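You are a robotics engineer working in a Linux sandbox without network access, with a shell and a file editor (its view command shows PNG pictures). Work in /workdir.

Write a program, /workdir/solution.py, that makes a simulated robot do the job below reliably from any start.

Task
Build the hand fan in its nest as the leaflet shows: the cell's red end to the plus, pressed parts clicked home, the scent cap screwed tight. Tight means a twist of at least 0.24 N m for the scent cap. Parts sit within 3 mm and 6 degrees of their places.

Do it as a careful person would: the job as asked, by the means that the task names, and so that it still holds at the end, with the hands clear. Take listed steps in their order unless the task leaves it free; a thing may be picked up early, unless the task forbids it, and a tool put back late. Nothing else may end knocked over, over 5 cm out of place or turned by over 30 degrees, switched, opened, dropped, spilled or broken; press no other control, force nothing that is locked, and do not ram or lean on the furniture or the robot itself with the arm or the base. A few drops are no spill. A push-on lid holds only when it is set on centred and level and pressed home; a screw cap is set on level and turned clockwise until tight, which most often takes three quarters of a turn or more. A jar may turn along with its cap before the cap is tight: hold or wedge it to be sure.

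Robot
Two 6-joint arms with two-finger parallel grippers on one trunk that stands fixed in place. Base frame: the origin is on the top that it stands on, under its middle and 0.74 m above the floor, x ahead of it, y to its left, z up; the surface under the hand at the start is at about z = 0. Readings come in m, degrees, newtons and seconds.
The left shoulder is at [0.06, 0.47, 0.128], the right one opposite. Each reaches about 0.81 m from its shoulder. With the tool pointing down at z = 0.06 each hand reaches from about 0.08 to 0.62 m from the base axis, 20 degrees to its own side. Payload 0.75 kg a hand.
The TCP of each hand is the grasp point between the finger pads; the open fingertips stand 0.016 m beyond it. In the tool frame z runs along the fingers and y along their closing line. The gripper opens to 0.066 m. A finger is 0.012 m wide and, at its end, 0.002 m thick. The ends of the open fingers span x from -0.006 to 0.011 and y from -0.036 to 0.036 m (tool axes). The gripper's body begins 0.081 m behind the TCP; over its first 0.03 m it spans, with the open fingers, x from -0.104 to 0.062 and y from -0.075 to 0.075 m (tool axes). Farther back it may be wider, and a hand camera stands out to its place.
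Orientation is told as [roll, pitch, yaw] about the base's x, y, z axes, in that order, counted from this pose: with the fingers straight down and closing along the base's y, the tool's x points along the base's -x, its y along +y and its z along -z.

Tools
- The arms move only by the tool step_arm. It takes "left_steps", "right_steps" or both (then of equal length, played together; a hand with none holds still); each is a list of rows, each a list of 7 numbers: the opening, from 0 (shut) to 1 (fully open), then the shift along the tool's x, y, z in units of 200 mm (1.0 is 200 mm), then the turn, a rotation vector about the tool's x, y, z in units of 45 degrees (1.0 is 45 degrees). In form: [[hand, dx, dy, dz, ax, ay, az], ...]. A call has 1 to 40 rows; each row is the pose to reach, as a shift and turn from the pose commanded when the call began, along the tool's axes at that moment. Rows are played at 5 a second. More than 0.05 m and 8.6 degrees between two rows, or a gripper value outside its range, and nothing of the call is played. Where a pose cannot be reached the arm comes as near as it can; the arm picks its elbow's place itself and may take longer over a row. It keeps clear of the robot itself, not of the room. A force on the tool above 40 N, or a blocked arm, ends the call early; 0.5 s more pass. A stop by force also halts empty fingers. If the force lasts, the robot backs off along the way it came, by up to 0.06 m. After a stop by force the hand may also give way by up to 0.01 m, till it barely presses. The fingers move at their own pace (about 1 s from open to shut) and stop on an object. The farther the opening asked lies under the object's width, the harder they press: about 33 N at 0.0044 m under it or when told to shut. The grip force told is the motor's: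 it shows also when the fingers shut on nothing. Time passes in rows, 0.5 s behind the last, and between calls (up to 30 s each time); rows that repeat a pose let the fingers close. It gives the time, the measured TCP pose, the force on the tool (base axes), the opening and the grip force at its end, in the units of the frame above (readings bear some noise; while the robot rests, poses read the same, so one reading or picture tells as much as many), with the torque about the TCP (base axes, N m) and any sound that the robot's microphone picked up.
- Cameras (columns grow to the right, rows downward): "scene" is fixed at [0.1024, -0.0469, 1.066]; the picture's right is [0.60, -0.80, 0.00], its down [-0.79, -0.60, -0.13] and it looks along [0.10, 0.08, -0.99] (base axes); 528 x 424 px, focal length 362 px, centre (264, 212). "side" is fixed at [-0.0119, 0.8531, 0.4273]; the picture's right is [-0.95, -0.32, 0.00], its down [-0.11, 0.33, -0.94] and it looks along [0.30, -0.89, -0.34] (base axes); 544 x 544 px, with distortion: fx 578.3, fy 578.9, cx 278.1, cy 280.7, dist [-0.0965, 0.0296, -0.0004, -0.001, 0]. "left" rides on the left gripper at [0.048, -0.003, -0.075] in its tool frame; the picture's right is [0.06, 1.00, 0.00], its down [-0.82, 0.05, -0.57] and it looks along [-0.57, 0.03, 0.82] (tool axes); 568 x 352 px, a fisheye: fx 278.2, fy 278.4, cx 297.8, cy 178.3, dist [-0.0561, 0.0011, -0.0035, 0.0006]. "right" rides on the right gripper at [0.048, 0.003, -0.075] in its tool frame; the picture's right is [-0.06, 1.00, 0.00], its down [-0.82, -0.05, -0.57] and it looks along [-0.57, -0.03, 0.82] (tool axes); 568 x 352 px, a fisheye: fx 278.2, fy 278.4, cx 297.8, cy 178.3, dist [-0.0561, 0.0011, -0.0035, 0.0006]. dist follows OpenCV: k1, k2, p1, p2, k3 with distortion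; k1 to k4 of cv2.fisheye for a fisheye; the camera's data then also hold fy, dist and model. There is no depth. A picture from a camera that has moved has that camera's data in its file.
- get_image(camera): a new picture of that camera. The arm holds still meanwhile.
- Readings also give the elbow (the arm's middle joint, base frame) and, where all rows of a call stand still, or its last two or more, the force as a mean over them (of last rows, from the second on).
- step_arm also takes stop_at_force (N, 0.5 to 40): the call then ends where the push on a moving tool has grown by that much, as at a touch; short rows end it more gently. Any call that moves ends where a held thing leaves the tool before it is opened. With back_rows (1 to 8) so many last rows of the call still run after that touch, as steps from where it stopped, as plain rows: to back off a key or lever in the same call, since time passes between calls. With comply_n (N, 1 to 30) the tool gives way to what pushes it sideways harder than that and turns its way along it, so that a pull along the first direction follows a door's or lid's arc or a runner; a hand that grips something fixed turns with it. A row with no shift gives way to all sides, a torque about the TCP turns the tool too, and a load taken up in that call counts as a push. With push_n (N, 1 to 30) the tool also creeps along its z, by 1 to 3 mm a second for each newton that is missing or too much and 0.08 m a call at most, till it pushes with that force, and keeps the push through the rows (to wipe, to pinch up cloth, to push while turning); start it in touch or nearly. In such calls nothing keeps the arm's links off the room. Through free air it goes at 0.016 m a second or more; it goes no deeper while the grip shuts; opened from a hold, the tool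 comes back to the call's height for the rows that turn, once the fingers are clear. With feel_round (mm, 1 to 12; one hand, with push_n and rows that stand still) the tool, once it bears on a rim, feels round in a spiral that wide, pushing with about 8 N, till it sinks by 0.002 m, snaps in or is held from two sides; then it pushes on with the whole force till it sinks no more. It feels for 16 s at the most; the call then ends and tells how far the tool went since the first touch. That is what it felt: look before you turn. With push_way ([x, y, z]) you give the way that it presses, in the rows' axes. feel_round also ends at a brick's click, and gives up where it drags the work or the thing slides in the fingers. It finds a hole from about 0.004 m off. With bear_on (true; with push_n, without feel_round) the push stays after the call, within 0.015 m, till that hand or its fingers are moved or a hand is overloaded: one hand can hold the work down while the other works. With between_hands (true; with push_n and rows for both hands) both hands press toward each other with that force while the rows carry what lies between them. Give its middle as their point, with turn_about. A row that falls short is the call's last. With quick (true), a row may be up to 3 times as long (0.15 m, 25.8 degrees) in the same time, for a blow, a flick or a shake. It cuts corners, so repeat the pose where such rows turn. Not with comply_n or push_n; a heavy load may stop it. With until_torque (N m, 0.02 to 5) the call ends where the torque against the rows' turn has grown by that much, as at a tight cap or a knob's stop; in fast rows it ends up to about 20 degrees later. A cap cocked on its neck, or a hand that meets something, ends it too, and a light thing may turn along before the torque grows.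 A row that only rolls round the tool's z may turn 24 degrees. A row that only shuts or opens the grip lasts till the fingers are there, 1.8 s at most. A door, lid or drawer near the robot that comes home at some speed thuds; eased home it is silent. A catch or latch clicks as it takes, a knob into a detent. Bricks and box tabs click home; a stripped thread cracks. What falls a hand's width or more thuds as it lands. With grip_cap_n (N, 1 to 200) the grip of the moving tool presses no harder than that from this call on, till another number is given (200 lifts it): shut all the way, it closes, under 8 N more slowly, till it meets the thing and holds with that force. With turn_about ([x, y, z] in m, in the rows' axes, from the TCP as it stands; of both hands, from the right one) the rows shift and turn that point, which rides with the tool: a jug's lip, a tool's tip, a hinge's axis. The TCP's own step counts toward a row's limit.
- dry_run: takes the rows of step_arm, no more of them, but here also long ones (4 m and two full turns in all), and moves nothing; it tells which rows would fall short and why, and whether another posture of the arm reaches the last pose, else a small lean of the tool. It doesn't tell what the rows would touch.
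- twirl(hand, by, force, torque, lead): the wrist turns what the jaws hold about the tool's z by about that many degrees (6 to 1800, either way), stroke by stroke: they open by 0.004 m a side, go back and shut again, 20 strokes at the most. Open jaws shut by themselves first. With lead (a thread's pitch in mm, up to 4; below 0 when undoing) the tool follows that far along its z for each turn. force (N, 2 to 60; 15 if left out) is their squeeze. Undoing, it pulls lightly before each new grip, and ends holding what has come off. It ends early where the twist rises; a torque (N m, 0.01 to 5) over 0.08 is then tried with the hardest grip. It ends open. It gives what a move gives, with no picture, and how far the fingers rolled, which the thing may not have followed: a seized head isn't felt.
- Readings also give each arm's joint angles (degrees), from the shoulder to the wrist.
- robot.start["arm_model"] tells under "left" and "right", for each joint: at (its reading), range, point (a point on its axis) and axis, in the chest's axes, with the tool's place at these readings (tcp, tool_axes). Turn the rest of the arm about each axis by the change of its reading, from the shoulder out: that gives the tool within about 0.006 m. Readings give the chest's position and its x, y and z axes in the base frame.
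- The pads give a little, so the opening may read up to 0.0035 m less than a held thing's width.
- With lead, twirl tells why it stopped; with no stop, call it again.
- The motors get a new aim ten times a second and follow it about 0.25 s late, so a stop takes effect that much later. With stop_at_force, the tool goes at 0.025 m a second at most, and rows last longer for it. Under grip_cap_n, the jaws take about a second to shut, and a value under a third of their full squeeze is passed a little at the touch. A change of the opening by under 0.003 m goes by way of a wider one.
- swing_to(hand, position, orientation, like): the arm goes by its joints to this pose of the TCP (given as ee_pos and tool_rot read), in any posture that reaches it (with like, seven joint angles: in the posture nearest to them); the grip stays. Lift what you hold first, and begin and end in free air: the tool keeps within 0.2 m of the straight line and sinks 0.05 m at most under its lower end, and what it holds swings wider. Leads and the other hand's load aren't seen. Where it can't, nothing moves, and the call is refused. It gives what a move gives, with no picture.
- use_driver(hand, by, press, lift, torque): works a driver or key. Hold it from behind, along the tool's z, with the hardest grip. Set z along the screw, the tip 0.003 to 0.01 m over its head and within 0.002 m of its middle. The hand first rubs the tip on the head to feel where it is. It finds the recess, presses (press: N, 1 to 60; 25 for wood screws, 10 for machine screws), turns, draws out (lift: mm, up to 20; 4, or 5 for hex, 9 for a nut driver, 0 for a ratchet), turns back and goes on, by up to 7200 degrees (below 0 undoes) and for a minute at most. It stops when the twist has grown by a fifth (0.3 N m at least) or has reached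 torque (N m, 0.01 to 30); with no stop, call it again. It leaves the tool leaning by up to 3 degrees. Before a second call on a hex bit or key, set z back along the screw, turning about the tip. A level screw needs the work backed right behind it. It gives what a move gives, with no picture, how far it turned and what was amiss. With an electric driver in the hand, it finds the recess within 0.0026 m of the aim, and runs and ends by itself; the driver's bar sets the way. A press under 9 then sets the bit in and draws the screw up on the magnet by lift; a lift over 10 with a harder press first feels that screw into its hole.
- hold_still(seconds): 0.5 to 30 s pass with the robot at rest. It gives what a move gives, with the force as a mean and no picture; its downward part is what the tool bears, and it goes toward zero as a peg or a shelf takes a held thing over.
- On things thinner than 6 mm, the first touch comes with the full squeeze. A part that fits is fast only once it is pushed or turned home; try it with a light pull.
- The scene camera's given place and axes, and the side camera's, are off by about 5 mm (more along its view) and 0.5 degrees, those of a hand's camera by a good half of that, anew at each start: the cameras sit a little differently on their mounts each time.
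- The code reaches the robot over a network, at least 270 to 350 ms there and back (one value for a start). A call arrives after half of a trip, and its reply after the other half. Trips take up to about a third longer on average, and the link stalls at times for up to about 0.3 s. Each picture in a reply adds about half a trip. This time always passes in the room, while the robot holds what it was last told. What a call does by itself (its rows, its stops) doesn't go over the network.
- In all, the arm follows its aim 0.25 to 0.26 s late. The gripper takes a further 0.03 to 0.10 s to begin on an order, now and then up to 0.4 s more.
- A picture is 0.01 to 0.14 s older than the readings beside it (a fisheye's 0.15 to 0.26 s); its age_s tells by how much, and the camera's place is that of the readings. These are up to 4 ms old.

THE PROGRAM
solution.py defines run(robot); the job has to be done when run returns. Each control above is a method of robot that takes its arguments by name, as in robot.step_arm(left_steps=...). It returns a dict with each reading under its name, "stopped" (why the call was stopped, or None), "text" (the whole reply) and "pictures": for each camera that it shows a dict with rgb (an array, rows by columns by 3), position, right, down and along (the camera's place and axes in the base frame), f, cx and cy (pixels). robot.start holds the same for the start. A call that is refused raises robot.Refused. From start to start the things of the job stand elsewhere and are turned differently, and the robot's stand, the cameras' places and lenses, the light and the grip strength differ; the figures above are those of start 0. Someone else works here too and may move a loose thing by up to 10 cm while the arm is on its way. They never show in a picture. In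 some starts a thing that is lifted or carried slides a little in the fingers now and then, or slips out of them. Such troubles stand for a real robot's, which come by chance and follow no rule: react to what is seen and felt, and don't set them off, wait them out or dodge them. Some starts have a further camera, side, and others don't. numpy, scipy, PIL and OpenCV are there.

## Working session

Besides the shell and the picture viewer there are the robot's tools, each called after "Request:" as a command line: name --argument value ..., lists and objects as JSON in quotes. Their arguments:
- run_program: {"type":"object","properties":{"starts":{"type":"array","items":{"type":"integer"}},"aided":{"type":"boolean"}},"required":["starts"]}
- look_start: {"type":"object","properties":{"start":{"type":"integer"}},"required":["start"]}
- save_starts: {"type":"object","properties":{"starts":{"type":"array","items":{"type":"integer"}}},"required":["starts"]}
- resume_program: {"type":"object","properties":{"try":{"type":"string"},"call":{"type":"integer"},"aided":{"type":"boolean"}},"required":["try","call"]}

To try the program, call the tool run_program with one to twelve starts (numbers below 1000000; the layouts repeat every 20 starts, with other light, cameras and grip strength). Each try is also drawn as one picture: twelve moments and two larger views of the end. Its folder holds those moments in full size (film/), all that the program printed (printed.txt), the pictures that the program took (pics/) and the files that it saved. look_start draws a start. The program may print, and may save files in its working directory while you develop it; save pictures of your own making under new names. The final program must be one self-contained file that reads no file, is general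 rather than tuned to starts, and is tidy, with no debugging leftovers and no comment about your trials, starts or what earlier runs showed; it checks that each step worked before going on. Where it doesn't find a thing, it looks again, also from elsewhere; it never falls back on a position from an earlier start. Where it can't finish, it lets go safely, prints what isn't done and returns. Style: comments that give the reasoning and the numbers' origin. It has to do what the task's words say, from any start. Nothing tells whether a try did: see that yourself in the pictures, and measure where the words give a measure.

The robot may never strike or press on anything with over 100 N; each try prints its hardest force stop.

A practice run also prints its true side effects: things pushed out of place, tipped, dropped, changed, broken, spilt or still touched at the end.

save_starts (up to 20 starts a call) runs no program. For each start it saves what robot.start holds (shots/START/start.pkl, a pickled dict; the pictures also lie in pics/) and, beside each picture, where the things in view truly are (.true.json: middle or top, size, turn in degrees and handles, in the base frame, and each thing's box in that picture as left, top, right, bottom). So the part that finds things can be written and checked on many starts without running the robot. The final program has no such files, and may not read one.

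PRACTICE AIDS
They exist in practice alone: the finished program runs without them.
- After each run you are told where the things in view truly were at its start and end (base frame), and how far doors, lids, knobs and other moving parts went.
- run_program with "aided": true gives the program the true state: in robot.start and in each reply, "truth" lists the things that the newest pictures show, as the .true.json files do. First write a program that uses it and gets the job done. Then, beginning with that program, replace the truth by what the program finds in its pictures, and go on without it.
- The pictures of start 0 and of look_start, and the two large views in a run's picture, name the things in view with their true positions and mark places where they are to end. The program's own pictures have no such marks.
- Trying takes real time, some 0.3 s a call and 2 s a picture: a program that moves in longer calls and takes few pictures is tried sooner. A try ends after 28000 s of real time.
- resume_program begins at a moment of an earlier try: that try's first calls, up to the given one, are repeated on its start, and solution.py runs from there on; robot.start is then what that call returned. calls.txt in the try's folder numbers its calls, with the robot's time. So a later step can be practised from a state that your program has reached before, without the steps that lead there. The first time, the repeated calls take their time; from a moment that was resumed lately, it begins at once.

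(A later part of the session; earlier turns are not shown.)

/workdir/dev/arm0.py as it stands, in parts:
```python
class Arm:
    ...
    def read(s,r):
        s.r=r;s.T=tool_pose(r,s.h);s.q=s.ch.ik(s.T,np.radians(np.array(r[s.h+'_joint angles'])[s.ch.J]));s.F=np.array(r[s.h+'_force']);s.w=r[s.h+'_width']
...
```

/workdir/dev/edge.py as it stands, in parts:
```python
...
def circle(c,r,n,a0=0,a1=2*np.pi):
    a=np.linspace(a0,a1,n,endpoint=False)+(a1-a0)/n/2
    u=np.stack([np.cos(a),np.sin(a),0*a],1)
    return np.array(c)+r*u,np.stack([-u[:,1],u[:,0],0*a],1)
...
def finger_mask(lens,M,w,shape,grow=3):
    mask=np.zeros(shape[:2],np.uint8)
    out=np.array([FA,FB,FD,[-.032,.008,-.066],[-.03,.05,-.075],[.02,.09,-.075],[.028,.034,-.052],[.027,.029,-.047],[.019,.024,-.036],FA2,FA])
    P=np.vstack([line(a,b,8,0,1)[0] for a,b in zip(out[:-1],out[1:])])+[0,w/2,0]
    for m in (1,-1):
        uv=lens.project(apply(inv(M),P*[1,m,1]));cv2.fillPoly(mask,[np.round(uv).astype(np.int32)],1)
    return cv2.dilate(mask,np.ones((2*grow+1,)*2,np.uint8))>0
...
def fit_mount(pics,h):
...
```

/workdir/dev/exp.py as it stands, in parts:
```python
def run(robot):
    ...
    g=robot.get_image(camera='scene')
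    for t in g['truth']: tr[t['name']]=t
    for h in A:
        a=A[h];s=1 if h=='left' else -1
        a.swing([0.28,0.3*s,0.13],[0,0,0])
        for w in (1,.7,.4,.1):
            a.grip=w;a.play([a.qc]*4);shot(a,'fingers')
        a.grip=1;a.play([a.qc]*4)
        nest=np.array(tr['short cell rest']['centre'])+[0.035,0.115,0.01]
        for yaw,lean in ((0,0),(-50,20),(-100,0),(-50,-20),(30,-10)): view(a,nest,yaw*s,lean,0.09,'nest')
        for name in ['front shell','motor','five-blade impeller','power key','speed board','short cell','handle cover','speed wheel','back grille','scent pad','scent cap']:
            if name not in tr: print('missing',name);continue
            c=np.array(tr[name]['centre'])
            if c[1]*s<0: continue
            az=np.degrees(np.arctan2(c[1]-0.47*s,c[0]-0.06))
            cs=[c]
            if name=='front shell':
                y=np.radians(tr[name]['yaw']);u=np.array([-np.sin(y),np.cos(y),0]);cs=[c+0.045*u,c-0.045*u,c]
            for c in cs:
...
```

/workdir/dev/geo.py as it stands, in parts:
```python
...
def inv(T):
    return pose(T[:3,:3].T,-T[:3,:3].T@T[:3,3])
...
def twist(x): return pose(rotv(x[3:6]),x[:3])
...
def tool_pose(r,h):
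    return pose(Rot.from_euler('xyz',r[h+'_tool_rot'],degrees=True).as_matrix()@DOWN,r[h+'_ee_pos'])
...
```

View /workdir/tmp/a.png

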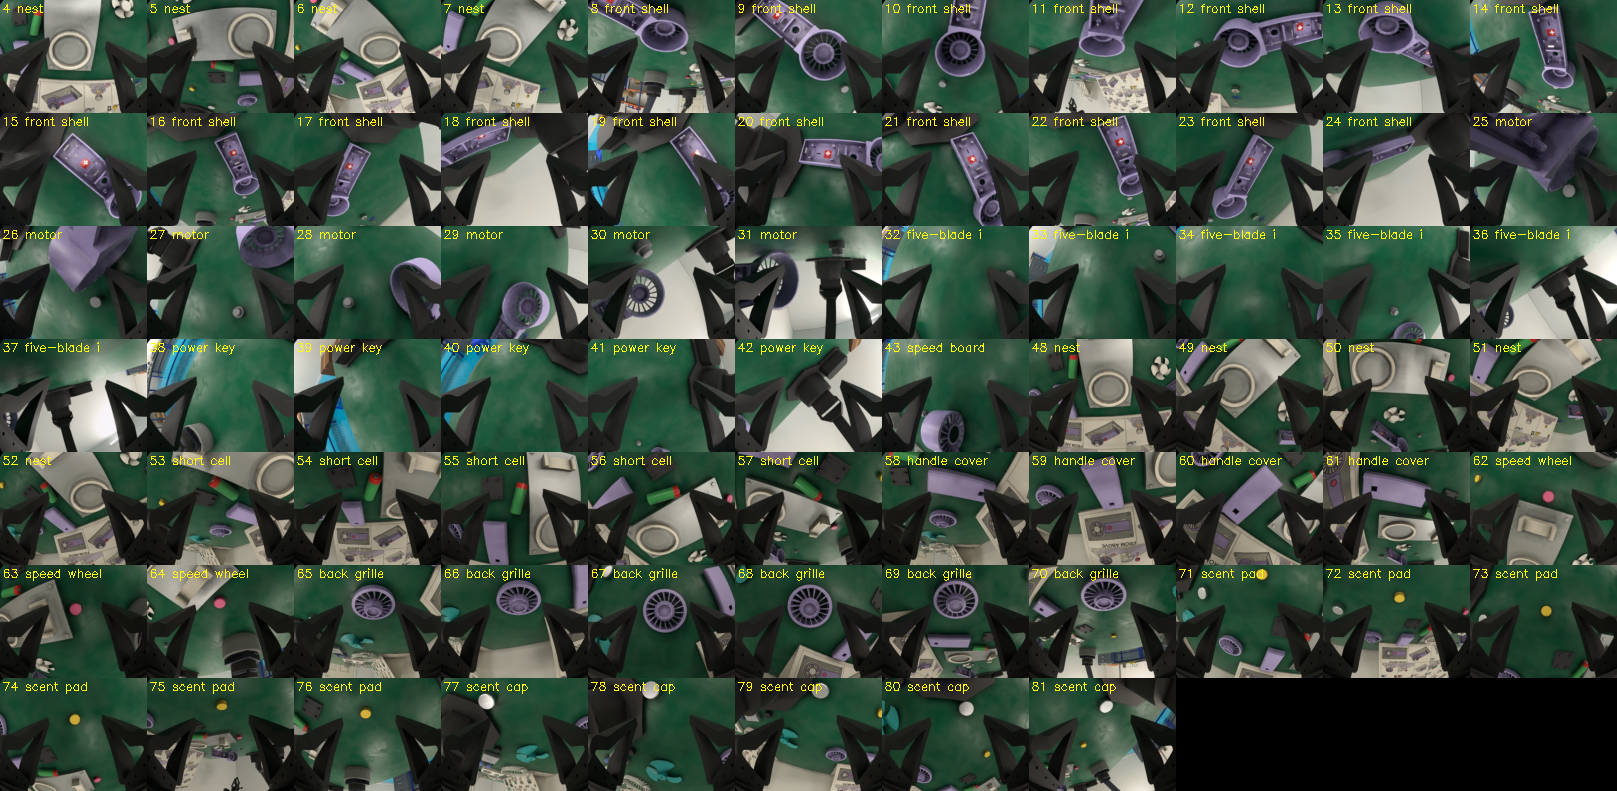

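```bash
mkdir -p /workdir/src && cd /workdir && cat > src/10_geo.py <<'E'
import itertools

import cv2
import numpy as np
from scipy.optimize import least_squares
from scipy.spatial.transform import Rotation

DEG = np.pi / 180
DOWN = np.diag([-1.0, 1.0, -1.0])  # the tool's axes at orientation [0, 0, 0]


# --------------------------------------------------------------------------------------
# Rigid motions. A pose is a 4 x 4 matrix, a twist is [shift, rotation vector].
# --------------------------------------------------------------------------------------

def pose(rotation=np.eye(3), place=(0, 0, 0)):
    result = np.eye(4)
    result[:3, :3] = rotation
    result[:3, 3] = place
    return result


def inverse(t):
    return pose(t[:3, :3].T, -t[:3, :3].T @ t[:3, 3])


def rotation_of(vector):
    return cv2.Rodrigues(np.asarray(vector, float))[0]


def vector_of(rotation):
    return Rotation.from_matrix(rotation).as_rotvec()


def from_twist(twist):
    return pose(rotation_of(twist[3:]), twist[:3])


def to_twist(t):
    return np.r_[t[:3, 3], vector_of(t[:3, :3])]


def apply(t, points):
    return np.asarray(points, float) @ t[:3, :3].T + t[:3, 3]


def level(x=0.0, y=0.0, z=0.0, yaw=0.0):
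    return pose(rotation_of([0, 0, yaw]), [x, y, z])


def shifted(t, x=0.0, y=0.0, z=0.0):
    return level(x, y, z) @ t


def yaw_of(t):
    return np.arctan2(t[1, 0] - t[0, 1], t[0, 0] + t[1, 1])


def tilt_of(t):
    return np.arccos(np.clip(t[2, 2], -1, 1))


def wrapped(angle):
    return (angle + np.pi) % (2 * np.pi) - np.pi


def pointing(yaw, lean):
    """Tool rotation with the closing line level and the fingers leaning toward `yaw`."""
    return rotation_of([0, 0, yaw]) @ rotation_of([0, -lean, 0]) @ DOWN


def adjoint(t):
    """Matrix that carries a small twist from the frame t into t's parent frame."""
    rotation = t[:3, :3]
    lever = np.cross(t[:3, 3], rotation.T).T
    return np.block([[rotation, lever], [np.zeros((3, 3)), rotation]])


def spread(across, up, tilt, yaw):
    """Covariance of a pose in its own frame, from deviations in mm and degrees."""
    return np.diag(np.array([across, across, up, tilt * DEG, tilt * DEG, yaw * DEG]) ** 2)


def nearest_rotation(matrix):
    u, _, vt = np.linalg.svd(np.asarray(matrix, float))
    return u @ vt


def unit(vectors):
    return vectors / (np.linalg.norm(vectors, axis=-1, keepdims=True) + 1e-12)

E
cat > src/20_shape.py <<'E'

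# --------------------------------------------------------------------------------------
# Shapes: the edges by which a thing is measured, and the solids that hide edges and
# that the hand must keep clear of.
# --------------------------------------------------------------------------------------

class Shape:
    """Edges carry a sign: +1 where the face on their left is the brighter, 0 if unknown."""

    def __init__(self):
        self.edges = np.zeros((0, 7))  # point, direction, sign
        self.drums = []                # (frame, radius, z0, z1): outlines depend on the view
        self.solids = []               # (frame, kind, sizes)

    def curve(self, points, sign=0):
        points = np.asarray(points, float)
        middles = (points[1:] + points[:-1]) / 2
        rows = np.c_[middles, unit(np.diff(points, axis=0)), np.full(len(middles), sign)]
        self.edges = np.vstack([self.edges, rows])
        return self

    def line(self, a, b, sign=0, step=2.0):
        count = int(np.linalg.norm(np.subtract(b, a)) / step + 1.37)
        return self.curve(np.linspace(a, b, count + 1), sign)

    def oblong(self, x0, x1, y0, y1, z, sign=0, step=2.0):
        corners = [(x0, y0, z), (x1, y0, z), (x1, y1, z), (x0, y1, z)]
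        for a, b in zip(corners, corners[1:] + corners[:1]):
            self.line(a, b, sign, step)
        return self

    def ring(self, radius, z, sign=0, at=(0, 0), step=2.0, arc=(0, 360)):
        count = max(8, int(radius * (arc[1] - arc[0]) * DEG / step + 0.37))
        angles = (arc[0] + (arc[1] - arc[0]) * (np.arange(count) + 0.5) / count) * DEG
        c, s, zero = np.cos(angles), np.sin(angles), np.zeros(count)
        rows = np.c_[at[0] + radius * c, at[1] + radius * s, zero + z, -s, c, zero, zero + sign]
        self.edges = np.vstack([self.edges, rows])
        return self

    def box(self, x0, x1, y0, y1, z0, z1):
        low, high = np.minimum((x0, y0, z0), (x1, y1, z1)), np.maximum((x0, y0, z0), (x1, y1, z1))
        self.solids.append((np.eye(4), "box", (low, high)))
        return self

    def tube(self, inner, outer, z0, z1, at=(0, 0), outline=False):
        self.solids.append((level(*at), "tube", (inner, outer, z0, z1)))
        if outline:
            self.drums.append((level(*at), outer, z0, z1))
        return self

    def add(self, other, place=np.eye(4), edges=True):
        if edges:
            e = other.edges
            moved = np.c_[apply(place, e[:, :3]), e[:, 3:6] @ place[:3, :3].T, e[:, 6]]
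            self.edges = np.vstack([self.edges, moved])
            self.drums += [(place @ frame, *rest) for frame, *rest in other.drums]
        self.solids += [(place @ frame, *rest) for frame, *rest in other.solids]
        return self

    def edges_from(self, eye):
        """All edges, with the two outlines of each drum as they appear from `eye`."""
        rows = [self.edges]
        for frame, radius, z0, z1 in self.drums:
            x, y, _ = apply(inverse(frame), eye)
            half = np.arccos(min(1.0, radius / max(np.hypot(x, y), 1e-6)))
            count = int((z1 - z0) / 1.5 + 1.37)
            heights = z0 + (z1 - z0) * (np.arange(count) + 0.5) / count
            for angle in np.arctan2(y, x) + np.array([half, -half]):
                points = np.c_[np.tile(radius * np.array([np.cos(angle), np.sin(angle)]),
                                       (count, 1)), heights]
                rows.append(np.c_[apply(frame, points), np.tile(frame[:3, 2], (count, 1)),
                                  np.zeros(count)])
        return np.vstack(rows)

    def hides(self, points, eye):
        """Which points lie behind a solid. Solids are shrunk so as not to hide their own edges."""
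        hidden, skin = np.zeros(len(points), bool), 0.25
        for frame, kind, sizes in self.solids:
            back = inverse(frame)
            start = apply(back, points)
            way = apply(back, eye) - start
            way[np.abs(way) < 1e-9] = 1e-9
            if kind == "box":
                a, b = (sizes[0] + skin - start) / way, (sizes[1] - skin - start) / way
                enter, leave = np.minimum(a, b).max(1), np.maximum(a, b).min(1)
                hidden |= np.maximum(enter, 0) < np.minimum(leave, 1)
                continue
            inner, outer, z0, z1 = sizes
            a, b = (z0 + skin - start[:, 2]) / way[:, 2], (z1 - skin - start[:, 2]) / way[:, 2]
            speed = (way[:, :2] ** 2).sum(1)
            nearest = -(start[:, :2] * way[:, :2]).sum(1) / speed
            miss = ((start[:, :2] + nearest[:, None] * way[:, :2]) ** 2).sum(1)
            chord = np.sqrt(np.maximum((outer - skin) ** 2 - miss, 0) / speed)
            enter = np.maximum.reduce([np.minimum(a, b), nearest - chord, 0 * a])
            leave = np.minimum.reduce([np.maximum(a, b), nearest + chord, 0 * a + 1])
            bore = np.sqrt(np.maximum((inner + skin * (inner > 0)) ** 2 - miss, 0) / speed)
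            hidden |= (enter < leave) & ((enter < nearest - bore) | (leave > nearest + bore))
        return hidden

    def distance(self, points):
        """Distance from each point to the nearest solid; below 0 inside one."""
        least = np.full(len(points), np.inf)
        for frame, kind, sizes in self.solids:
            p = apply(inverse(frame), points)
            if kind == "box":
                out = np.maximum(sizes[0] - p, p - sizes[1])
            else:
                inner, outer, z0, z1 = sizes
                r = np.hypot(p[:, 0], p[:, 1])
                out = np.c_[np.maximum(r - outer, inner - r if inner else -np.inf),
                            np.maximum(z0 - p[:, 2], p[:, 2] - z1)]
            least = np.minimum(least, np.linalg.norm(np.maximum(out, 0), axis=1)
                               + np.minimum(out.max(1), 0))
        return least

E
cat > src/30_vision.py <<'E'

# --------------------------------------------------------------------------------------
# Pictures, and fitting a shape's edges to them.
# --------------------------------------------------------------------------------------

class Lens:
    """OpenCV's fisheye or radial model, as the picture's data name it."""

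    def __init__(self, picture):
        self.focal = np.array([picture["f"], picture.get("fy", picture["f"])], float)
        self.centre = np.array([picture["cx"], picture["cy"]], float)
        self.fisheye = picture.get("model") == "fisheye"
        self.k = np.array(picture.get("dist", np.zeros(5)), float)

    def project(self, points):
        x, y, z, k = points[..., 0], points[..., 1], points[..., 2], self.k
        if self.fisheye:
            r = np.hypot(x, y) + 1e-9
            angle = np.minimum(np.arctan2(r, z), 1.5)
            a2 = angle * angle
            gain = angle * (1 + a2 * (k[0] + a2 * (k[1] + a2 * (k[2] + a2 * k[3])))) / r
        else:
            z = np.maximum(z, 1.0)
            r2 = np.minimum((x * x + y * y) / (z * z), 1.5)
            gain = (1 + r2 * (k[0] + r2 * (k[1] + r2 * k[4]))) / z
        return np.stack([x * gain, y * gain], -1) * self.focal + self.centre


def sample(image, pixels, mode=cv2.INTER_LINEAR):
    """The image's values at an array of (column, row) places; 0 outside it."""
    flat = np.asarray(pixels, np.float32).reshape(-1, 2)
    padded = np.zeros((-(-max(len(flat), 1) // 1024) * 1024, 2), np.float32)
    padded[:len(flat)] = flat
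    values = cv2.remap(image, padded.reshape(-1, 1024, 2), None, mode)
    return values.reshape((-1,) + image.shape[2:])[:len(flat)].reshape(
        pixels.shape[:-1] + image.shape[2:])


class Fit:
    """A pose found in a picture, its covariance, and how well the edges bear it out."""

    def __init__(self, place, covariance, support, count):
        self.place, self.covariance, self.support, self.count = place, covariance, support, count


class View:
    """One picture. Poses handed to its methods are those of a shape in the camera's frame."""

    def __init__(self, picture, camera):
        self.lens = Lens(picture)
        self.camera = camera  # the camera's pose in the base frame
        self.rgb = np.asarray(picture["rgb"])[..., :3]
        self.image = cv2.GaussianBlur(self.rgb.astype(np.float32), (0, 0), 0.6)
        self.usable = np.zeros(self.rgb.shape[:2], np.uint8)
        self.usable[3:-3, 3:-3] = 1

    def shows(self, points):
        pixels = self.lens.project(points)
        return (sample(self.usable, pixels, cv2.INTER_NEAREST) > 0) & (points[..., 2] > 10)

    def visible_edges(self, shape, place, screens=()):
        """The shape's edges that neither it nor the (shape, pose) pairs in `screens` hide."""
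        eye = inverse(place)[:3, 3]
        edges = shape.edges_from(eye)
        edges = edges[self.shows(apply(place, edges[:, :3]))]
        edges = edges[~shape.hides(edges[:, :3], eye)]
        for other, other_place in screens:
            back = inverse(other_place)
            edges = edges[~other.hides(apply(back @ place, edges[:, :3]), back[:3, 3])]
        return edges

    def trace(self, edges, place):
        """Pixels of the edges, and unit normals that point to each edge's left face."""
        points = apply(place, edges[:, :3])
        pixels = self.lens.project(points)
        along = unit(self.lens.project(points + 0.1 * edges[:, 3:6] @ place[:3, :3].T) - pixels)
        return pixels, np.c_[along[:, 1], -along[:, 0]]

    def steps(self, pixels, normals, signs, reach):
        """Offset and height of the best colour step within `reach` px along each normal."""
        offsets = np.arange(-reach - 1, reach + 1.01, 0.5)
        line = pixels[:, None] + normals[:, None] * offsets[:, None]
        along = normals[:, None, ::-1] * (1.2, -1.2)
        profile = sum(sample(self.image, line + k * along) for k in (-1, 0, 1)) / 3
        slope = profile[:, 2:] - profile[:, :-2]
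        height = np.linalg.norm(slope, axis=2) / np.sqrt(3)
        offsets, middle = offsets[2:-2], height[:, 1:-1]
        merit = np.sqrt(middle) * np.exp(-0.5 * (offsets / (0.7 * reach)) ** 2)
        merit *= (middle >= height[:, 2:]) & (middle > height[:, :-2])
        merit *= slope[:, 1:-1].sum(2) * signs[:, None] >= 0
        best, rows = merit.argmax(1), np.arange(len(pixels))
        a, b, c = (height[rows, best + k] for k in range(3))
        peak = np.clip(0.25 * (a - c) / np.minimum(a - 2 * b + c, -1e-6), -0.25, 0.25)
        return offsets[best] + peak, np.where(merit.max(1) > 0, b, 0)

    def refine(self, shape, place, prior, covariance, screens=(), reaches=(5, 4, 3, 2, 2)):
        """Gauss-Newton fit of the edges from `place` on, held by a Gaussian prior."""
        stiffness = np.linalg.inv(covariance)
        edges = self.visible_edges(shape, place, screens)
        if len(edges) < 8:
            return Fit(prior, covariance, 0.0, len(edges))
        for reach in reaches:
            pixels, normals = self.trace(edges, place)
            offsets, heights = self.steps(pixels, normals, edges[:, 6], reach)
            found = pixels + normals * offsets[:, None]
            # Steps under 2.5 grey levels are grain; from 12 on a step counts in full.
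            trust = np.clip((heights - 2.5) / 9.5, 0, 1)
            scale = max(0.4, reach / 5)
            for _ in range(3):
                points = apply(place, edges[:, :3])
                pixels = self.lens.project(points)
                error = ((found - pixels) * normals).sum(1)
                slide = np.stack([((self.lens.project(points + 0.01 * axis) - pixels)
                                   * normals).sum(1) / 0.01 for axis in place[:3, :3].T], 1)
                jacobian = np.c_[slide, np.cross(edges[:, :3], slide)]
                # Neighbouring samples share their errors, hence twice the scale as deviation.
                weight = trust / (1 + (error / scale) ** 2) / (2 * scale) ** 2
                normal = jacobian.T @ (jacobian * weight[:, None]) + stiffness
                pull = jacobian.T @ (weight * error) - stiffness @ to_twist(inverse(prior) @ place)
                place = place @ from_twist(np.linalg.solve(normal, pull))
        support = np.mean((np.abs(error) < 0.9) & (heights > 4))
        return Fit(place, np.linalg.inv(normal), support, len(edges))

    def search(self, shape, place, reach, yaws=(0.0,), screens=(), keep=3):
        """The level shifts (within `reach` mm) and turns of `place` that meet the most edges."""
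        blurred = cv2.GaussianBlur(self.image, (0, 0), 1.1)
        gradient = np.dstack([cv2.Sobel(blurred, cv2.CV_32F, 1, 0) / 8,
                              cv2.Sobel(blurred, cv2.CV_32F, 0, 1) / 8])
        pitch = 2.0 * np.linalg.norm(place[:3, 3]) / self.lens.focal[0]  # 2 px on the shape
        line = np.arange(-(reach // pitch), reach // pitch + 1) * pitch
        shifts = np.array([(x, y, 0) for x in line for y in line])
        results = []
        for yaw in yaws:
            turned = place @ level(yaw=yaw)
            edges = self.visible_edges(shape, turned, screens)
            if len(edges) < 8:
                continue
            edges = edges[::len(edges) // 120 + 1]
            _, normals = self.trace(edges, turned)
            pixels = self.lens.project(apply(turned, edges[:, :3])
                                       + (shifts @ place[:3, :3].T)[:, None])
            slope = (sample(gradient[..., :3].copy(), pixels) * normals[:, :1]
                     + sample(gradient[..., 3:].copy(), pixels) * normals[:, 1:])
            height = np.linalg.norm(slope, axis=2) * (slope.sum(2) * edges[:, 6] >= 0)
            merit = (height / (height + 10)).mean(1).reshape(len(line), -1).astype(np.float32)
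            peaks = np.flatnonzero(merit >= cv2.dilate(merit, np.ones((3, 3))))
            for index in peaks[np.argsort(-merit.flat[peaks])[:keep]]:
                results.append((merit.flat[index], place @ level(*shifts[index], yaw)))
        return [found for _, found in sorted(results, key=lambda r: -r[0])[:keep]]

E
cat > dev/lib.py <<'E'
import sys,pickle,json,glob,os,time
sys.path.insert(0,'/workdir/dev')
import edge as old, geo as oldgeo
for f in sorted(glob.glob('/workdir/src/[1-3]*.py')): exec(compile(open(f).read(),f,'exec'))
np.set_printoptions(suppress=True,linewidth=170,precision=2)
def mm(T): T=T.copy();T[:3,3]*=1000;return T
def overlay(v,items,box=None,s=3,gam=0.75):
    pts=[]
    for (sh,pl,*scr),col in zip(items,[(0,0,255),(0,255,255),(255,255,0),(255,0,255)]*3):
        e=v.visible_edges(sh,pl,*scr);pts.append((v.trace(e,pl)[0],col))
    if box is None:
        u=pts[0][0] if len(pts[0][0]) else np.array([[284,176.]]);c=(u.max(0)+u.min(0))/2;h=int((u.max(0)-u.min(0)).max()/2+12)
    else: c,h=box
    s=s/(2*h);M=np.array([[s,0,-s*(c[0]-h)],[0,s,-s*(c[1]-h)]]);n=int(round(2*h*s))
    o=cv2.warpAffine((255*(v.rgb[...,::-1]/255.)**gam).astype(np.uint8),M,(n,n),flags=cv2.INTER_CUBIC)
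    for uv,col in pts:
        for p in uv@M[:,:2].T+M[:,2]: cv2.circle(o,tuple(np.round(p*8).astype(int).tolist()),9,col,-1,cv2.LINE_AA,3)
    return o
def sheet(ims,C,out='/workdir/tmp/a.png'):
    h=max(i.shape[0] for i in ims);w=max(i.shape[1] for i in ims)
    ims=[cv2.copyMakeBorder(i,0,h-i.shape[0],0,w-i.shape[1],0) for i in ims]
    while len(ims)%C: ims.append(ims[0]*0)
    cv2.imwrite(out,np.vstack([np.hstack(ims[i:i+C]) for i in range(0,len(ims),C)]))
def ba(build,params,obs,sig=1.0,reaches=(4,3,3,2,2,2),fixed=()):
    """obs: list of dict(view,place,prior,cov[,screens]); fits params and places"""
    names=[n for n in params if n not in fixed];p=dict(params);p0=dict(params)
    for reach in reaches:
        sh=build(**p);var=[build(**{**p,n:p[n]+1e-3}) for n in names]
        H=np.eye(len(names))/sig**2;g=-np.array([p[n]-p0[n] for n in names])/sig**2;errs=[]
        for o in obs:
            v=o['view'];f=v.refine(sh,o['place'],o['prior'],o['cov'],o.get('screens',()),(reach,reach));o['place']=pl=f.place;o['fit']=f
            eye=inverse(pl)[:3,3];E=sh.edges_from(eye);vis=v.visible_edges(sh,pl,o.get('screens',()))
            if len(vis)<8: continue
            keys={r.tobytes() for r in vis};ok=np.array([r.tobytes() in keys for r in E]);E=E[ok]
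            px,n=v.trace(E,pl);off,h=v.steps(px,n,E[:,6],reach);P=apply(pl,E[:,:3])
            sl=np.stack([((v.lens.project(P+.01*a)-px)*n).sum(1)/.01 for a in pl[:3,:3].T],1);J=np.c_[sl,np.cross(E[:,:3],sl)]
            K=[]
            for s2 in var:
                E2=s2.edges_from(eye)
                K.append(((E2[ok,:3]-E[:,:3])*sl).sum(1)/1e-3 if len(E2)==len(ok) else np.zeros(len(E)))
            K=np.array(K).T;sc=max(.4,reach/5);w=np.clip((h-2.5)/9.5,0,1)/(1+(off/sc)**2)/(2*sc)**2
            S=np.linalg.inv(o['cov']);A=J.T@(J*w[:,None])+S;B=J.T@(K*w[:,None]);ga=J.T@(w*off)-S@to_twist(inverse(o['prior'])@pl)
            H+=K.T@(K*w[:,None])-B.T@np.linalg.solve(A,B);g+=K.T@(w*off)-B.T@np.linalg.solve(A,ga);errs.append(np.abs(off[h>4]))
        d=np.linalg.solve(H,g)
        for n,x in zip(names,d): p[n]+=x
    sd=np.sqrt(np.diag(np.linalg.inv(H)))
    print('med',np.median(np.concatenate(errs)).round(3),'support',np.array([o['fit'].support for o in obs]))
    print(', '.join(f'{n}={p[n]:.2f}' for n in p));print('sd>0.15:',{n:round(s,2) for n,s in zip(names,sd) if s>.15})
    return p
def old_views(run):
    L=pickle.load(open(f'/workdir/runs/{run}/log.pkl','rb'))
    if isinstance(L,tuple): L=L[0]
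    MT={}
    for h in('left','right'):
        c=[l for l in L if l['hand']==h and l['name']=='fingers'] or [l for l in L if l['hand']==h and l['name'] in('short cell','power key','scent pad')]
        MT[h]=old.fit_mount([(l['pic'],l['read'][h+'_width']) for l in c],h)
    out=[]
    for l in L:
        h=l['hand'];T=oldgeo.tool_pose(l['read'],h);v=View(l['pic'],mm(T@MT[h]));v.name=l['name'];v.hand=h;v.tool=mm(T);v.mount=mm(MT[h]);v.l=l
        v.usable[old.finger_mask(oldgeo.Lens(l['pic']),MT[h],l['read'][h+'_width'],v.rgb.shape)]=0;out.append(v)
    return out
E
cat > tmp/fit_shell.py <<'E'
exec(open('dev/lib.py').read())
V=old_views('004_start0');W=old_views('007_start9')
def rim(ro=35,ri=32.6,hz=34,x0=-140,x1=-37,wo=21,wi=19,z=34,xe=-138):
    s=Shape().ring(ro,hz,1,arc=(-140,140)).ring(ri,hz,-1).tube(ri,ro,0,hz)
    for m in(1,-1):
        s.line((x1,m*wo,z),(x0,m*wo,z),m).line((x1,m*wi,z),(xe,m*wi,z),-m).box(x0,x1,m*wi,m*wo,14,z)
    s.line((x0,wo,z),(x0,-wo,z),1).line((xe,wi,z),(xe,-wi,z),-1)
    return s
obs=[]
for vs,c,yaw in((V[:4],(235,301),-147),(W[8:24],(147,288),-159)):
    T=level(*c,0,(yaw-90)*DEG)@level(52.5)
    for v in vs:
        pr=inverse(v.camera)@T;sh=rim();cov=spread(12,10,4,6)
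        fits=[v.refine(sh,p,p,cov,reaches=(8,6,5,4,3,2)) for dz in(-10,0,10) for p in v.search(sh,pr@level(0,0,dz),25,np.arange(-9,10,3)*DEG,keep=2)]
        if not fits: continue
        f=max(fits,key=lambda f:f.support);print(round(f.support,2),f.count,to_twist(inverse(pr)@f.place)*[1,1,1,57,57,57])
        obs.append(dict(view=v,place=f.place,prior=pr,cov=spread(20,20,10,10)))
sheet([overlay(o['view'],[(rim(),o['place'])],s=330) for o in obs],5)
pickle.dump([(o['place']) for o in obs],open('tmp/shellposes.pkl','wb'))
E
time python3 tmp/fit_shell.py
```

```text
0.32 307 [ 0.62  0.95 -7.83 -2.75  0.94 -0.67]
0.47 291 [29.1   3.93 -3.54  2.38 -0.27 -0.6 ]
0.35 318 [ 0.09  4.27 -9.42  0.96  6.51  0.34]
0.4 323 [23.5   1.52 -3.27  1.06  0.92 -0.2 ]
0.22 335 [ -1.29  -5.7  -10.75  -1.7   -0.22  -4.13]
0.43 334 [27.12 -6.96 -5.88 -1.05  1.24 -2.66]
0.45 215 [23.8  -7.49 -6.39  0.13  1.21 -2.53]
0.32 290 [-5.97 -1.23 -3.93 -1.61  1.96 -2.4 ]
0.22 330 [-11.41   0.04  -0.36  -0.88  -2.26   0.79]
0.46 210 [25.03 17.84 13.7  -2.19 -3.68  3.48]
0.27 435 [ 2.64 -6.24 -9.74 -2.34  0.58 -2.96]
0.32 274 [21.73 -1.81 -3.21  2.49  0.99 -2.87]
0.33 435 [33.06 -8.14  1.37 -1.24 -2.32 -1.14]
0.25 270 [-13.41   4.18  -0.35   0.18   1.96   1.53]
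0.34 241 [-16.     6.58  -2.54   0.03   0.8   -0.15]
0.17 178 [ -5.18  -5.12 -12.08   0.11   0.52  -3.7 ]
0.38 336 [24.95  1.96 -1.95  2.19  1.33 -3.15]
0.25 284 [ -7.09  -3.94 -16.26   0.73   3.52  -2.03]
0.38 282 [26.98 -4.3   2.83  0.86 -3.88 -2.16]
0.25 435 [-13.81   3.27  -1.39  -0.46   1.8   -1.22]
real	0m43.158s
user	0m42.137s
sys	0m3.243s
```

View /workdir/tmp/a.png

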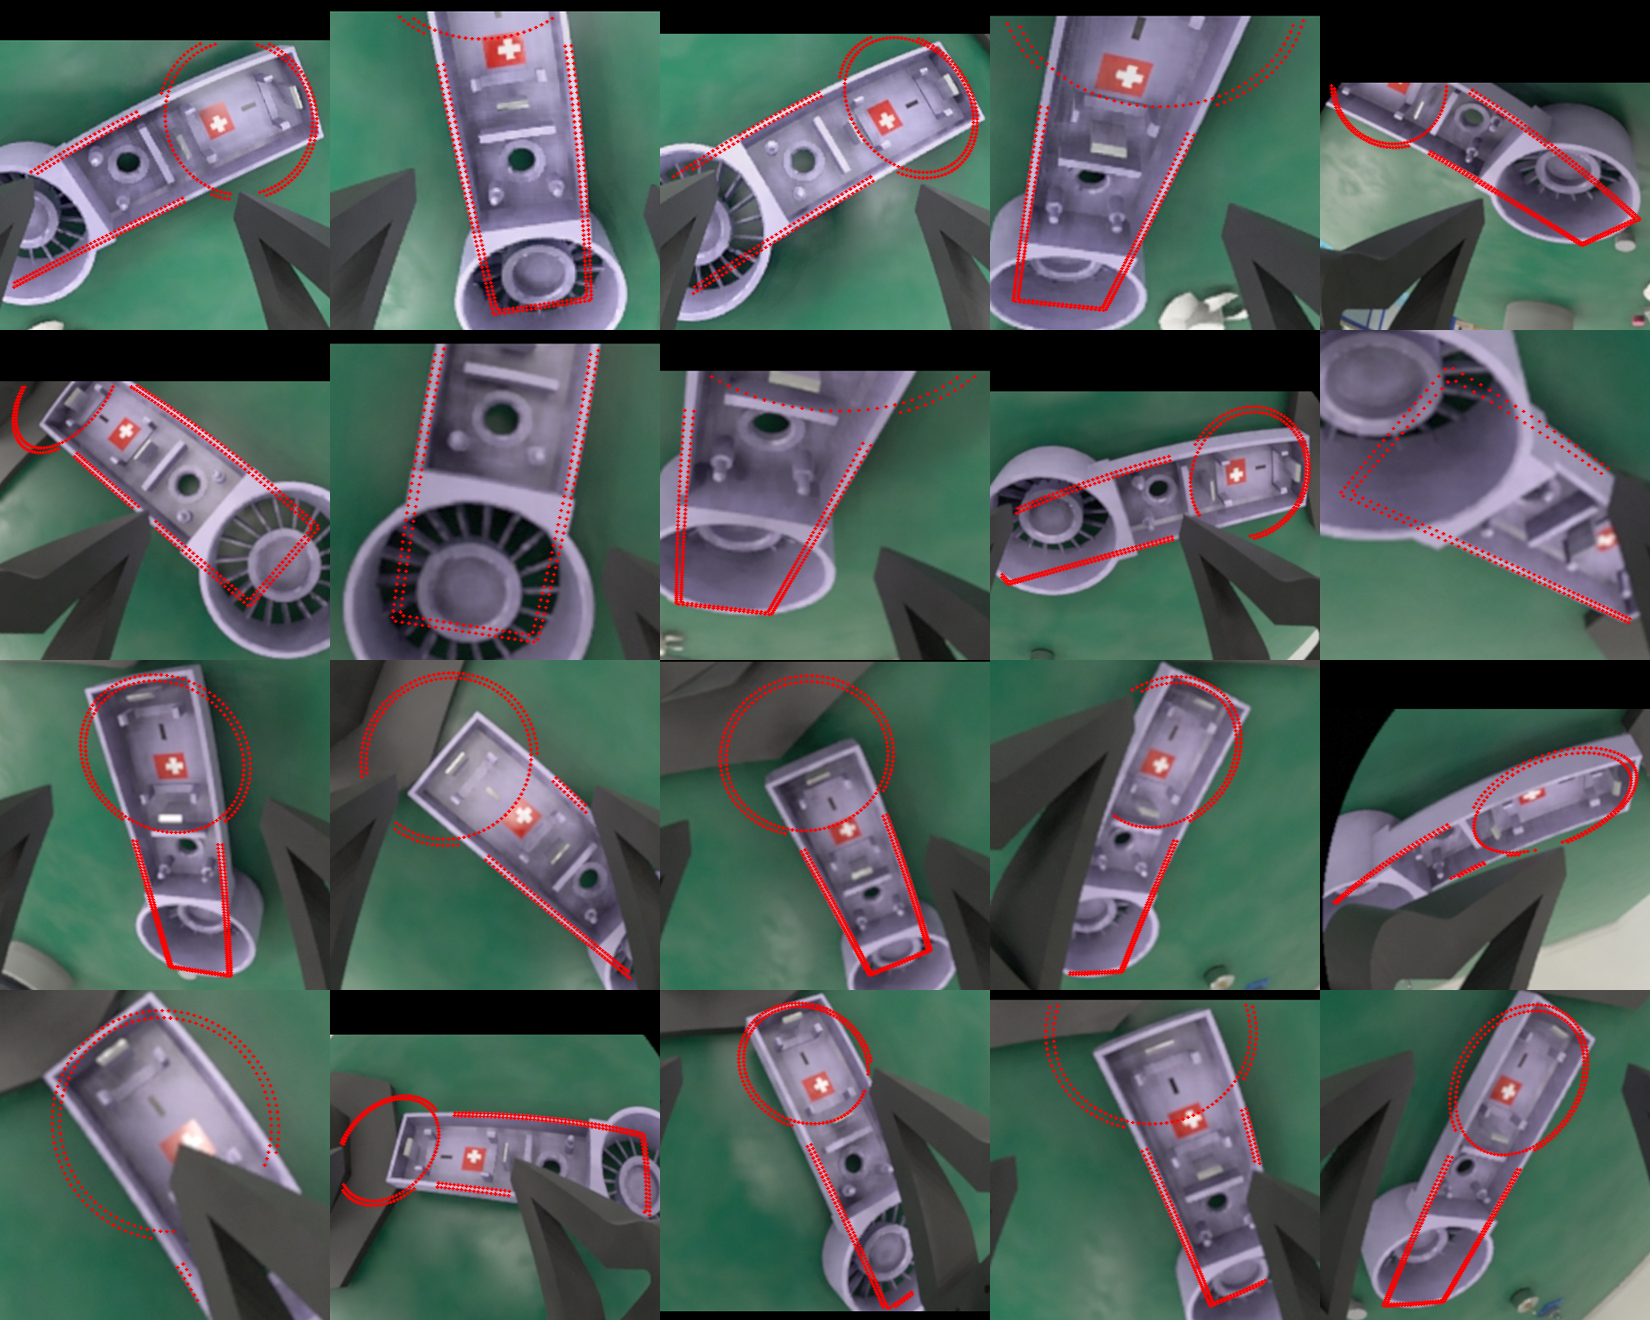

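```bash
cd /workdir; sed -i 's/(yaw-90)\*DEG/(yaw+90)*DEG/; s/z=34,xe/z=29,xe/; s/x1=-37/x1=-42/; s/for dz in(-10,0,10)/for dz in(-8,0)/; s/,25,np.arange(-9,10,3)/,16,np.arange(-6,7,3)/' tmp/fit_shell.py; python3 - <<'E'
s=open('tmp/fit_shell.py').read()
s=s.replace("sheet([","p=ba(rim,dict(ro=35,ri=32.6,hz=34,x0=-140,x1=-42,wo=21,wi=19,z=29,xe=-138),obs,2,(6,5,4,3,3,2,2),fixed=('ro','hz','x1'))\nsheet([").replace("(rim(),o","(rim(**p),o")
open('tmp/fit_shell.py','w').write(s)
E
time python3 tmp/fit_shell.py
```

```text
0.91 355 [ 1.63 -5.01  0.85 -1.03 -0.2  -0.45]
0.86 331 [ 1.45 -4.33  1.42 -0.8  -0.34 -0.52]
0.91 348 [ 4.07 -3.97  2.11 -0.75 -0.94 -0.23]
0.86 359 [ 0.41 -1.19  2.45  0.17 -0.37 -0.18]
0.77 325 [-1.38  0.47 -6.95  1.69  0.69 -1.49]
0.86 324 [10.72  1.09  0.97  3.43 -0.6  -2.75]
0.76 254 [ 5.67  3.35 -1.03  3.51  0.67 -2.36]
0.74 265 [ 4.85 -2.36  1.49  2.81  0.74 -2.02]
0.81 359 [ 8.74 -0.25  1.57  2.16 -0.35 -2.39]
0.79 280 [11.73  1.58  0.13  2.87 -1.93 -3.77]
0.85 427 [-3.38  1.55 -5.89  2.33  1.27 -2.04]
0.97 250 [10.92 -3.    3.13  1.44 -0.66 -2.74]
0.83 384 [ 6.51  5.33  3.36  2.57 -0.02 -1.39]
0.83 294 [13.86 -3.09  5.28  2.17 -1.55 -2.69]
0.84 300 [15.26 -6.64  4.03  1.73 -2.25 -3.46]
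0.98 185 [ 8.32  1.6   1.94  2.24 -0.81 -2.56]
0.89 280 [15.66 -6.75  2.67  1.14 -0.98 -3.07]
0.97 242 [12.28 -1.6   1.9   2.04 -0.82 -2.75]
0.88 318 [ 8.52  1.02  3.38  2.08  0.12 -1.78]
0.85 427 [13.68 -4.49  3.97  1.85 -1.35 -2.87]
med 0.173 support [0.96 0.98 0.95 0.97 0.86 0.93 0.89 0.84 0.87 0.79 0.98 1.   0.96 0.94 0.82 0.99 1.   0.98 0.97 0.94]
ro=35.00, ri=31.72, hz=34.00, x0=-139.02, x1=-42.00, wo=21.00, wi=18.71, z=30.42, xe=-136.76
sd>0.15: {'x0': np.float64(0.16), 'xe': np.float64(0.16)}
real	0m19.479s
user	0m17.939s
sys	0m1.532s
```

View /workdir/tmp/a.png

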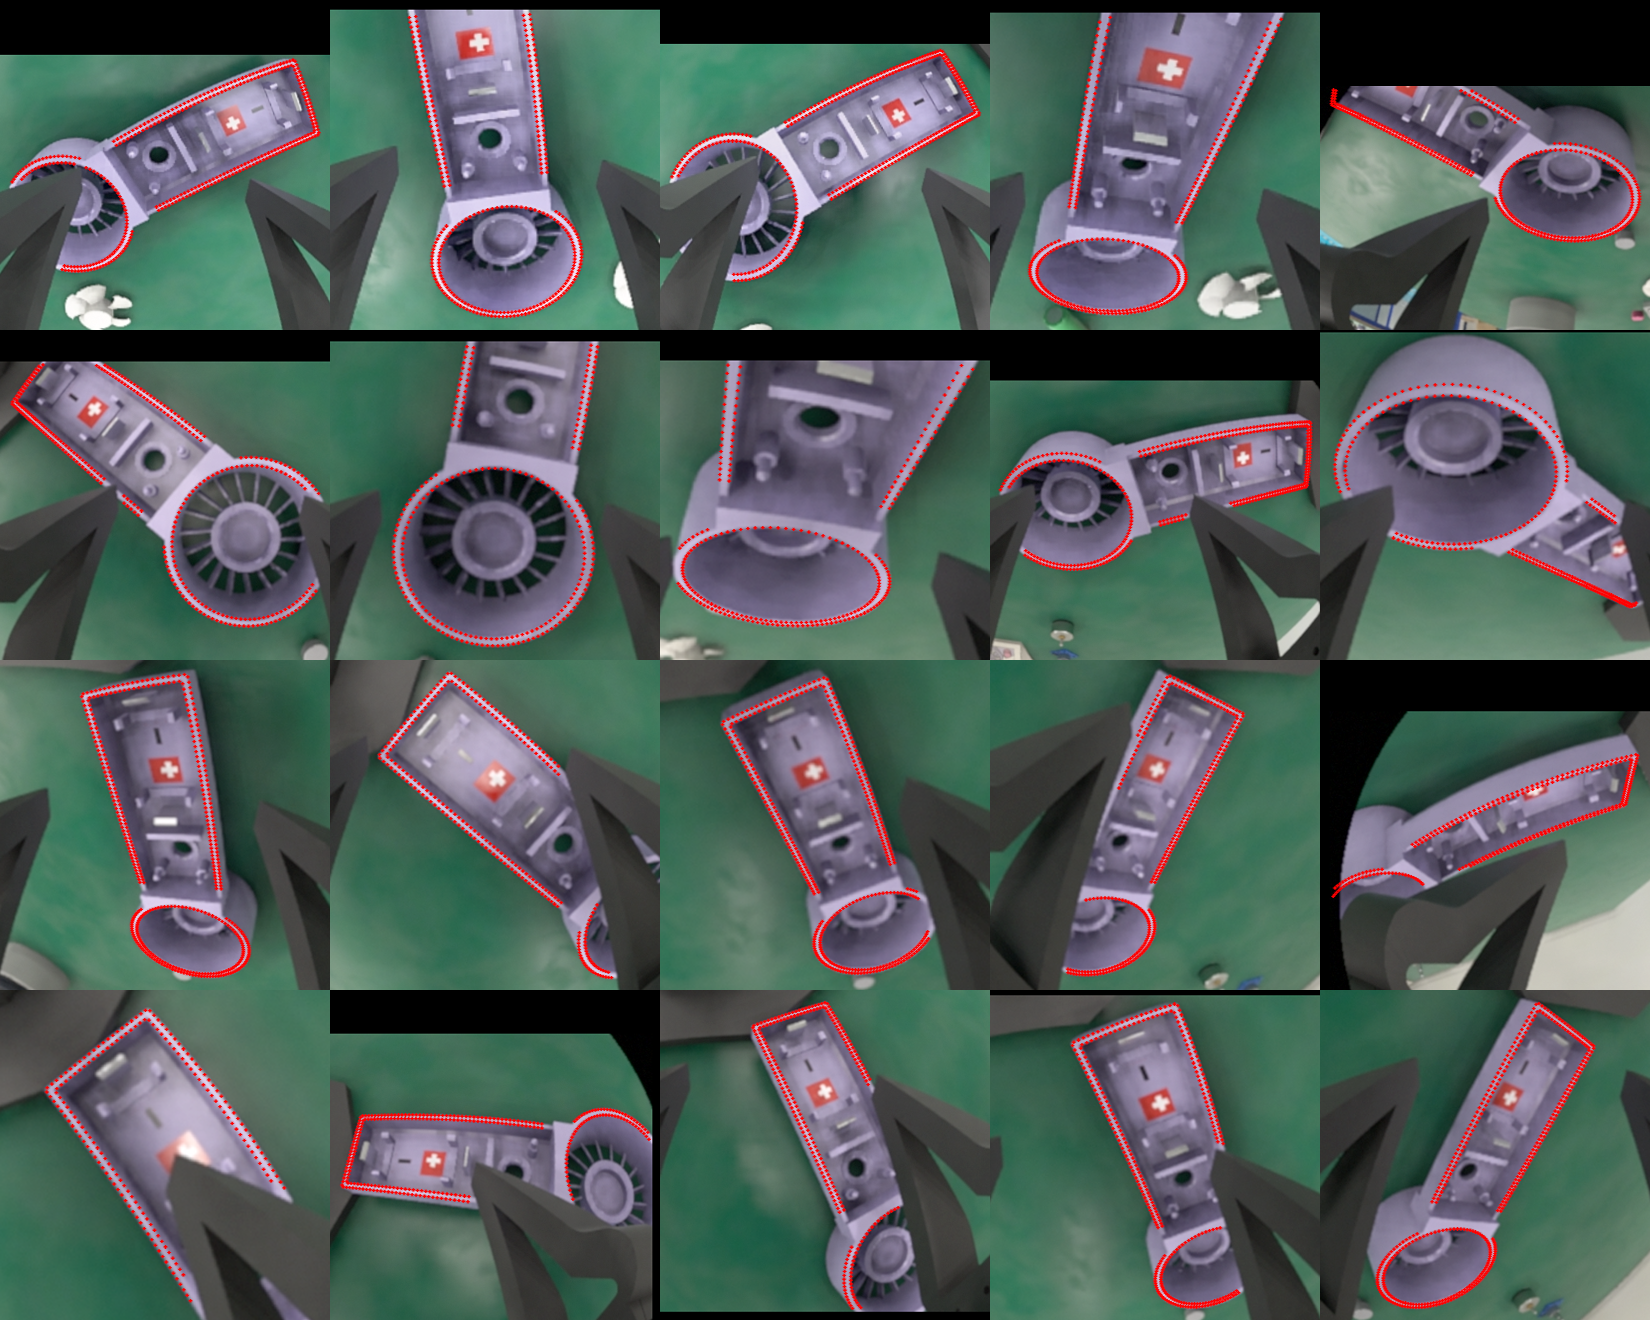

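```bash
cd /workdir; cat >> dev/lib.py <<'E'
def sweep(vp,sh,x0,x1,y0,y1,z,s=8,grid=10,gam=.8):
    X,Y=np.meshgrid(np.arange(x0,x1,1/s),np.arange(y1,y0,-1/s));P=np.stack([X,Y,X*0+z],-1).reshape(-1,3);acc=0;W=1e-9
    for v,pl in vp:
        C=apply(pl,P);w=v.shows(C)*1.
        if sh is not None: w*=~sh.hides(P,inverse(pl)[:3,3])
        w*=(100/np.linalg.norm(C,axis=1))**3
        acc=acc+sample(v.rgb.astype(np.float32),v.lens.project(C),cv2.INTER_CUBIC)*w[:,None];W=W+w[:,None]
    o=(255*np.clip((acc/W).reshape(X.shape+(3,))[...,::-1]/255,0,1)**gam).astype(np.uint8).copy()
    for x in range(int(np.ceil(x0/grid))*grid,int(x1),grid):
        cv2.putText(o,str(x),(int((x-x0)*s)-8,10),0,.35,(0,255,255),1)
        for y in range(int(np.ceil(y0/grid))*grid,int(y1),grid): cv2.circle(o,(int((x-x0)*s),int((y1-y)*s)),1,(0,255,255),-1)
    cv2.putText(o,f'z={z}',(2,o.shape[0]-5),0,.5,(0,0,255),1)
    return o
E
cat > tmp/sw.py <<'E'
exec(open('dev/lib.py').read())
V=old_views('004_start0');W=old_views('007_start9');vp=list(zip(V[:4]+W[8:24],pickle.load(open('tmp/shellposes.pkl','rb'))))
pickle.dump([(v.__dict__|{'lens':None},p) for v,p in vp],open('tmp/shellviews.pkl','wb'))
s=Shape().tube(31.7,35,0,34).box(-139,-37,18.7,21,14,30.4).box(-139,-37,-18.7,-21,14,30.4).box(-139,-136.8,-21,21,14,30.4).box(-37,-32,-21,21,14,34)
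sheet([sweep(vp,s,-142,-30,-23,23,z,7) for z in (15,17,19,21,23,25,27,29,31,33)],2)
sheet([sweep(vp,s,-40,37,-37,37,z,5) for z in (1,3,5,7,9,11,13,34)],4,'tmp/b.png')
E
time python3 tmp/sw.py
```

```text
real	3m1.685s
user	4m22.061s
sys	0m9.412s
```

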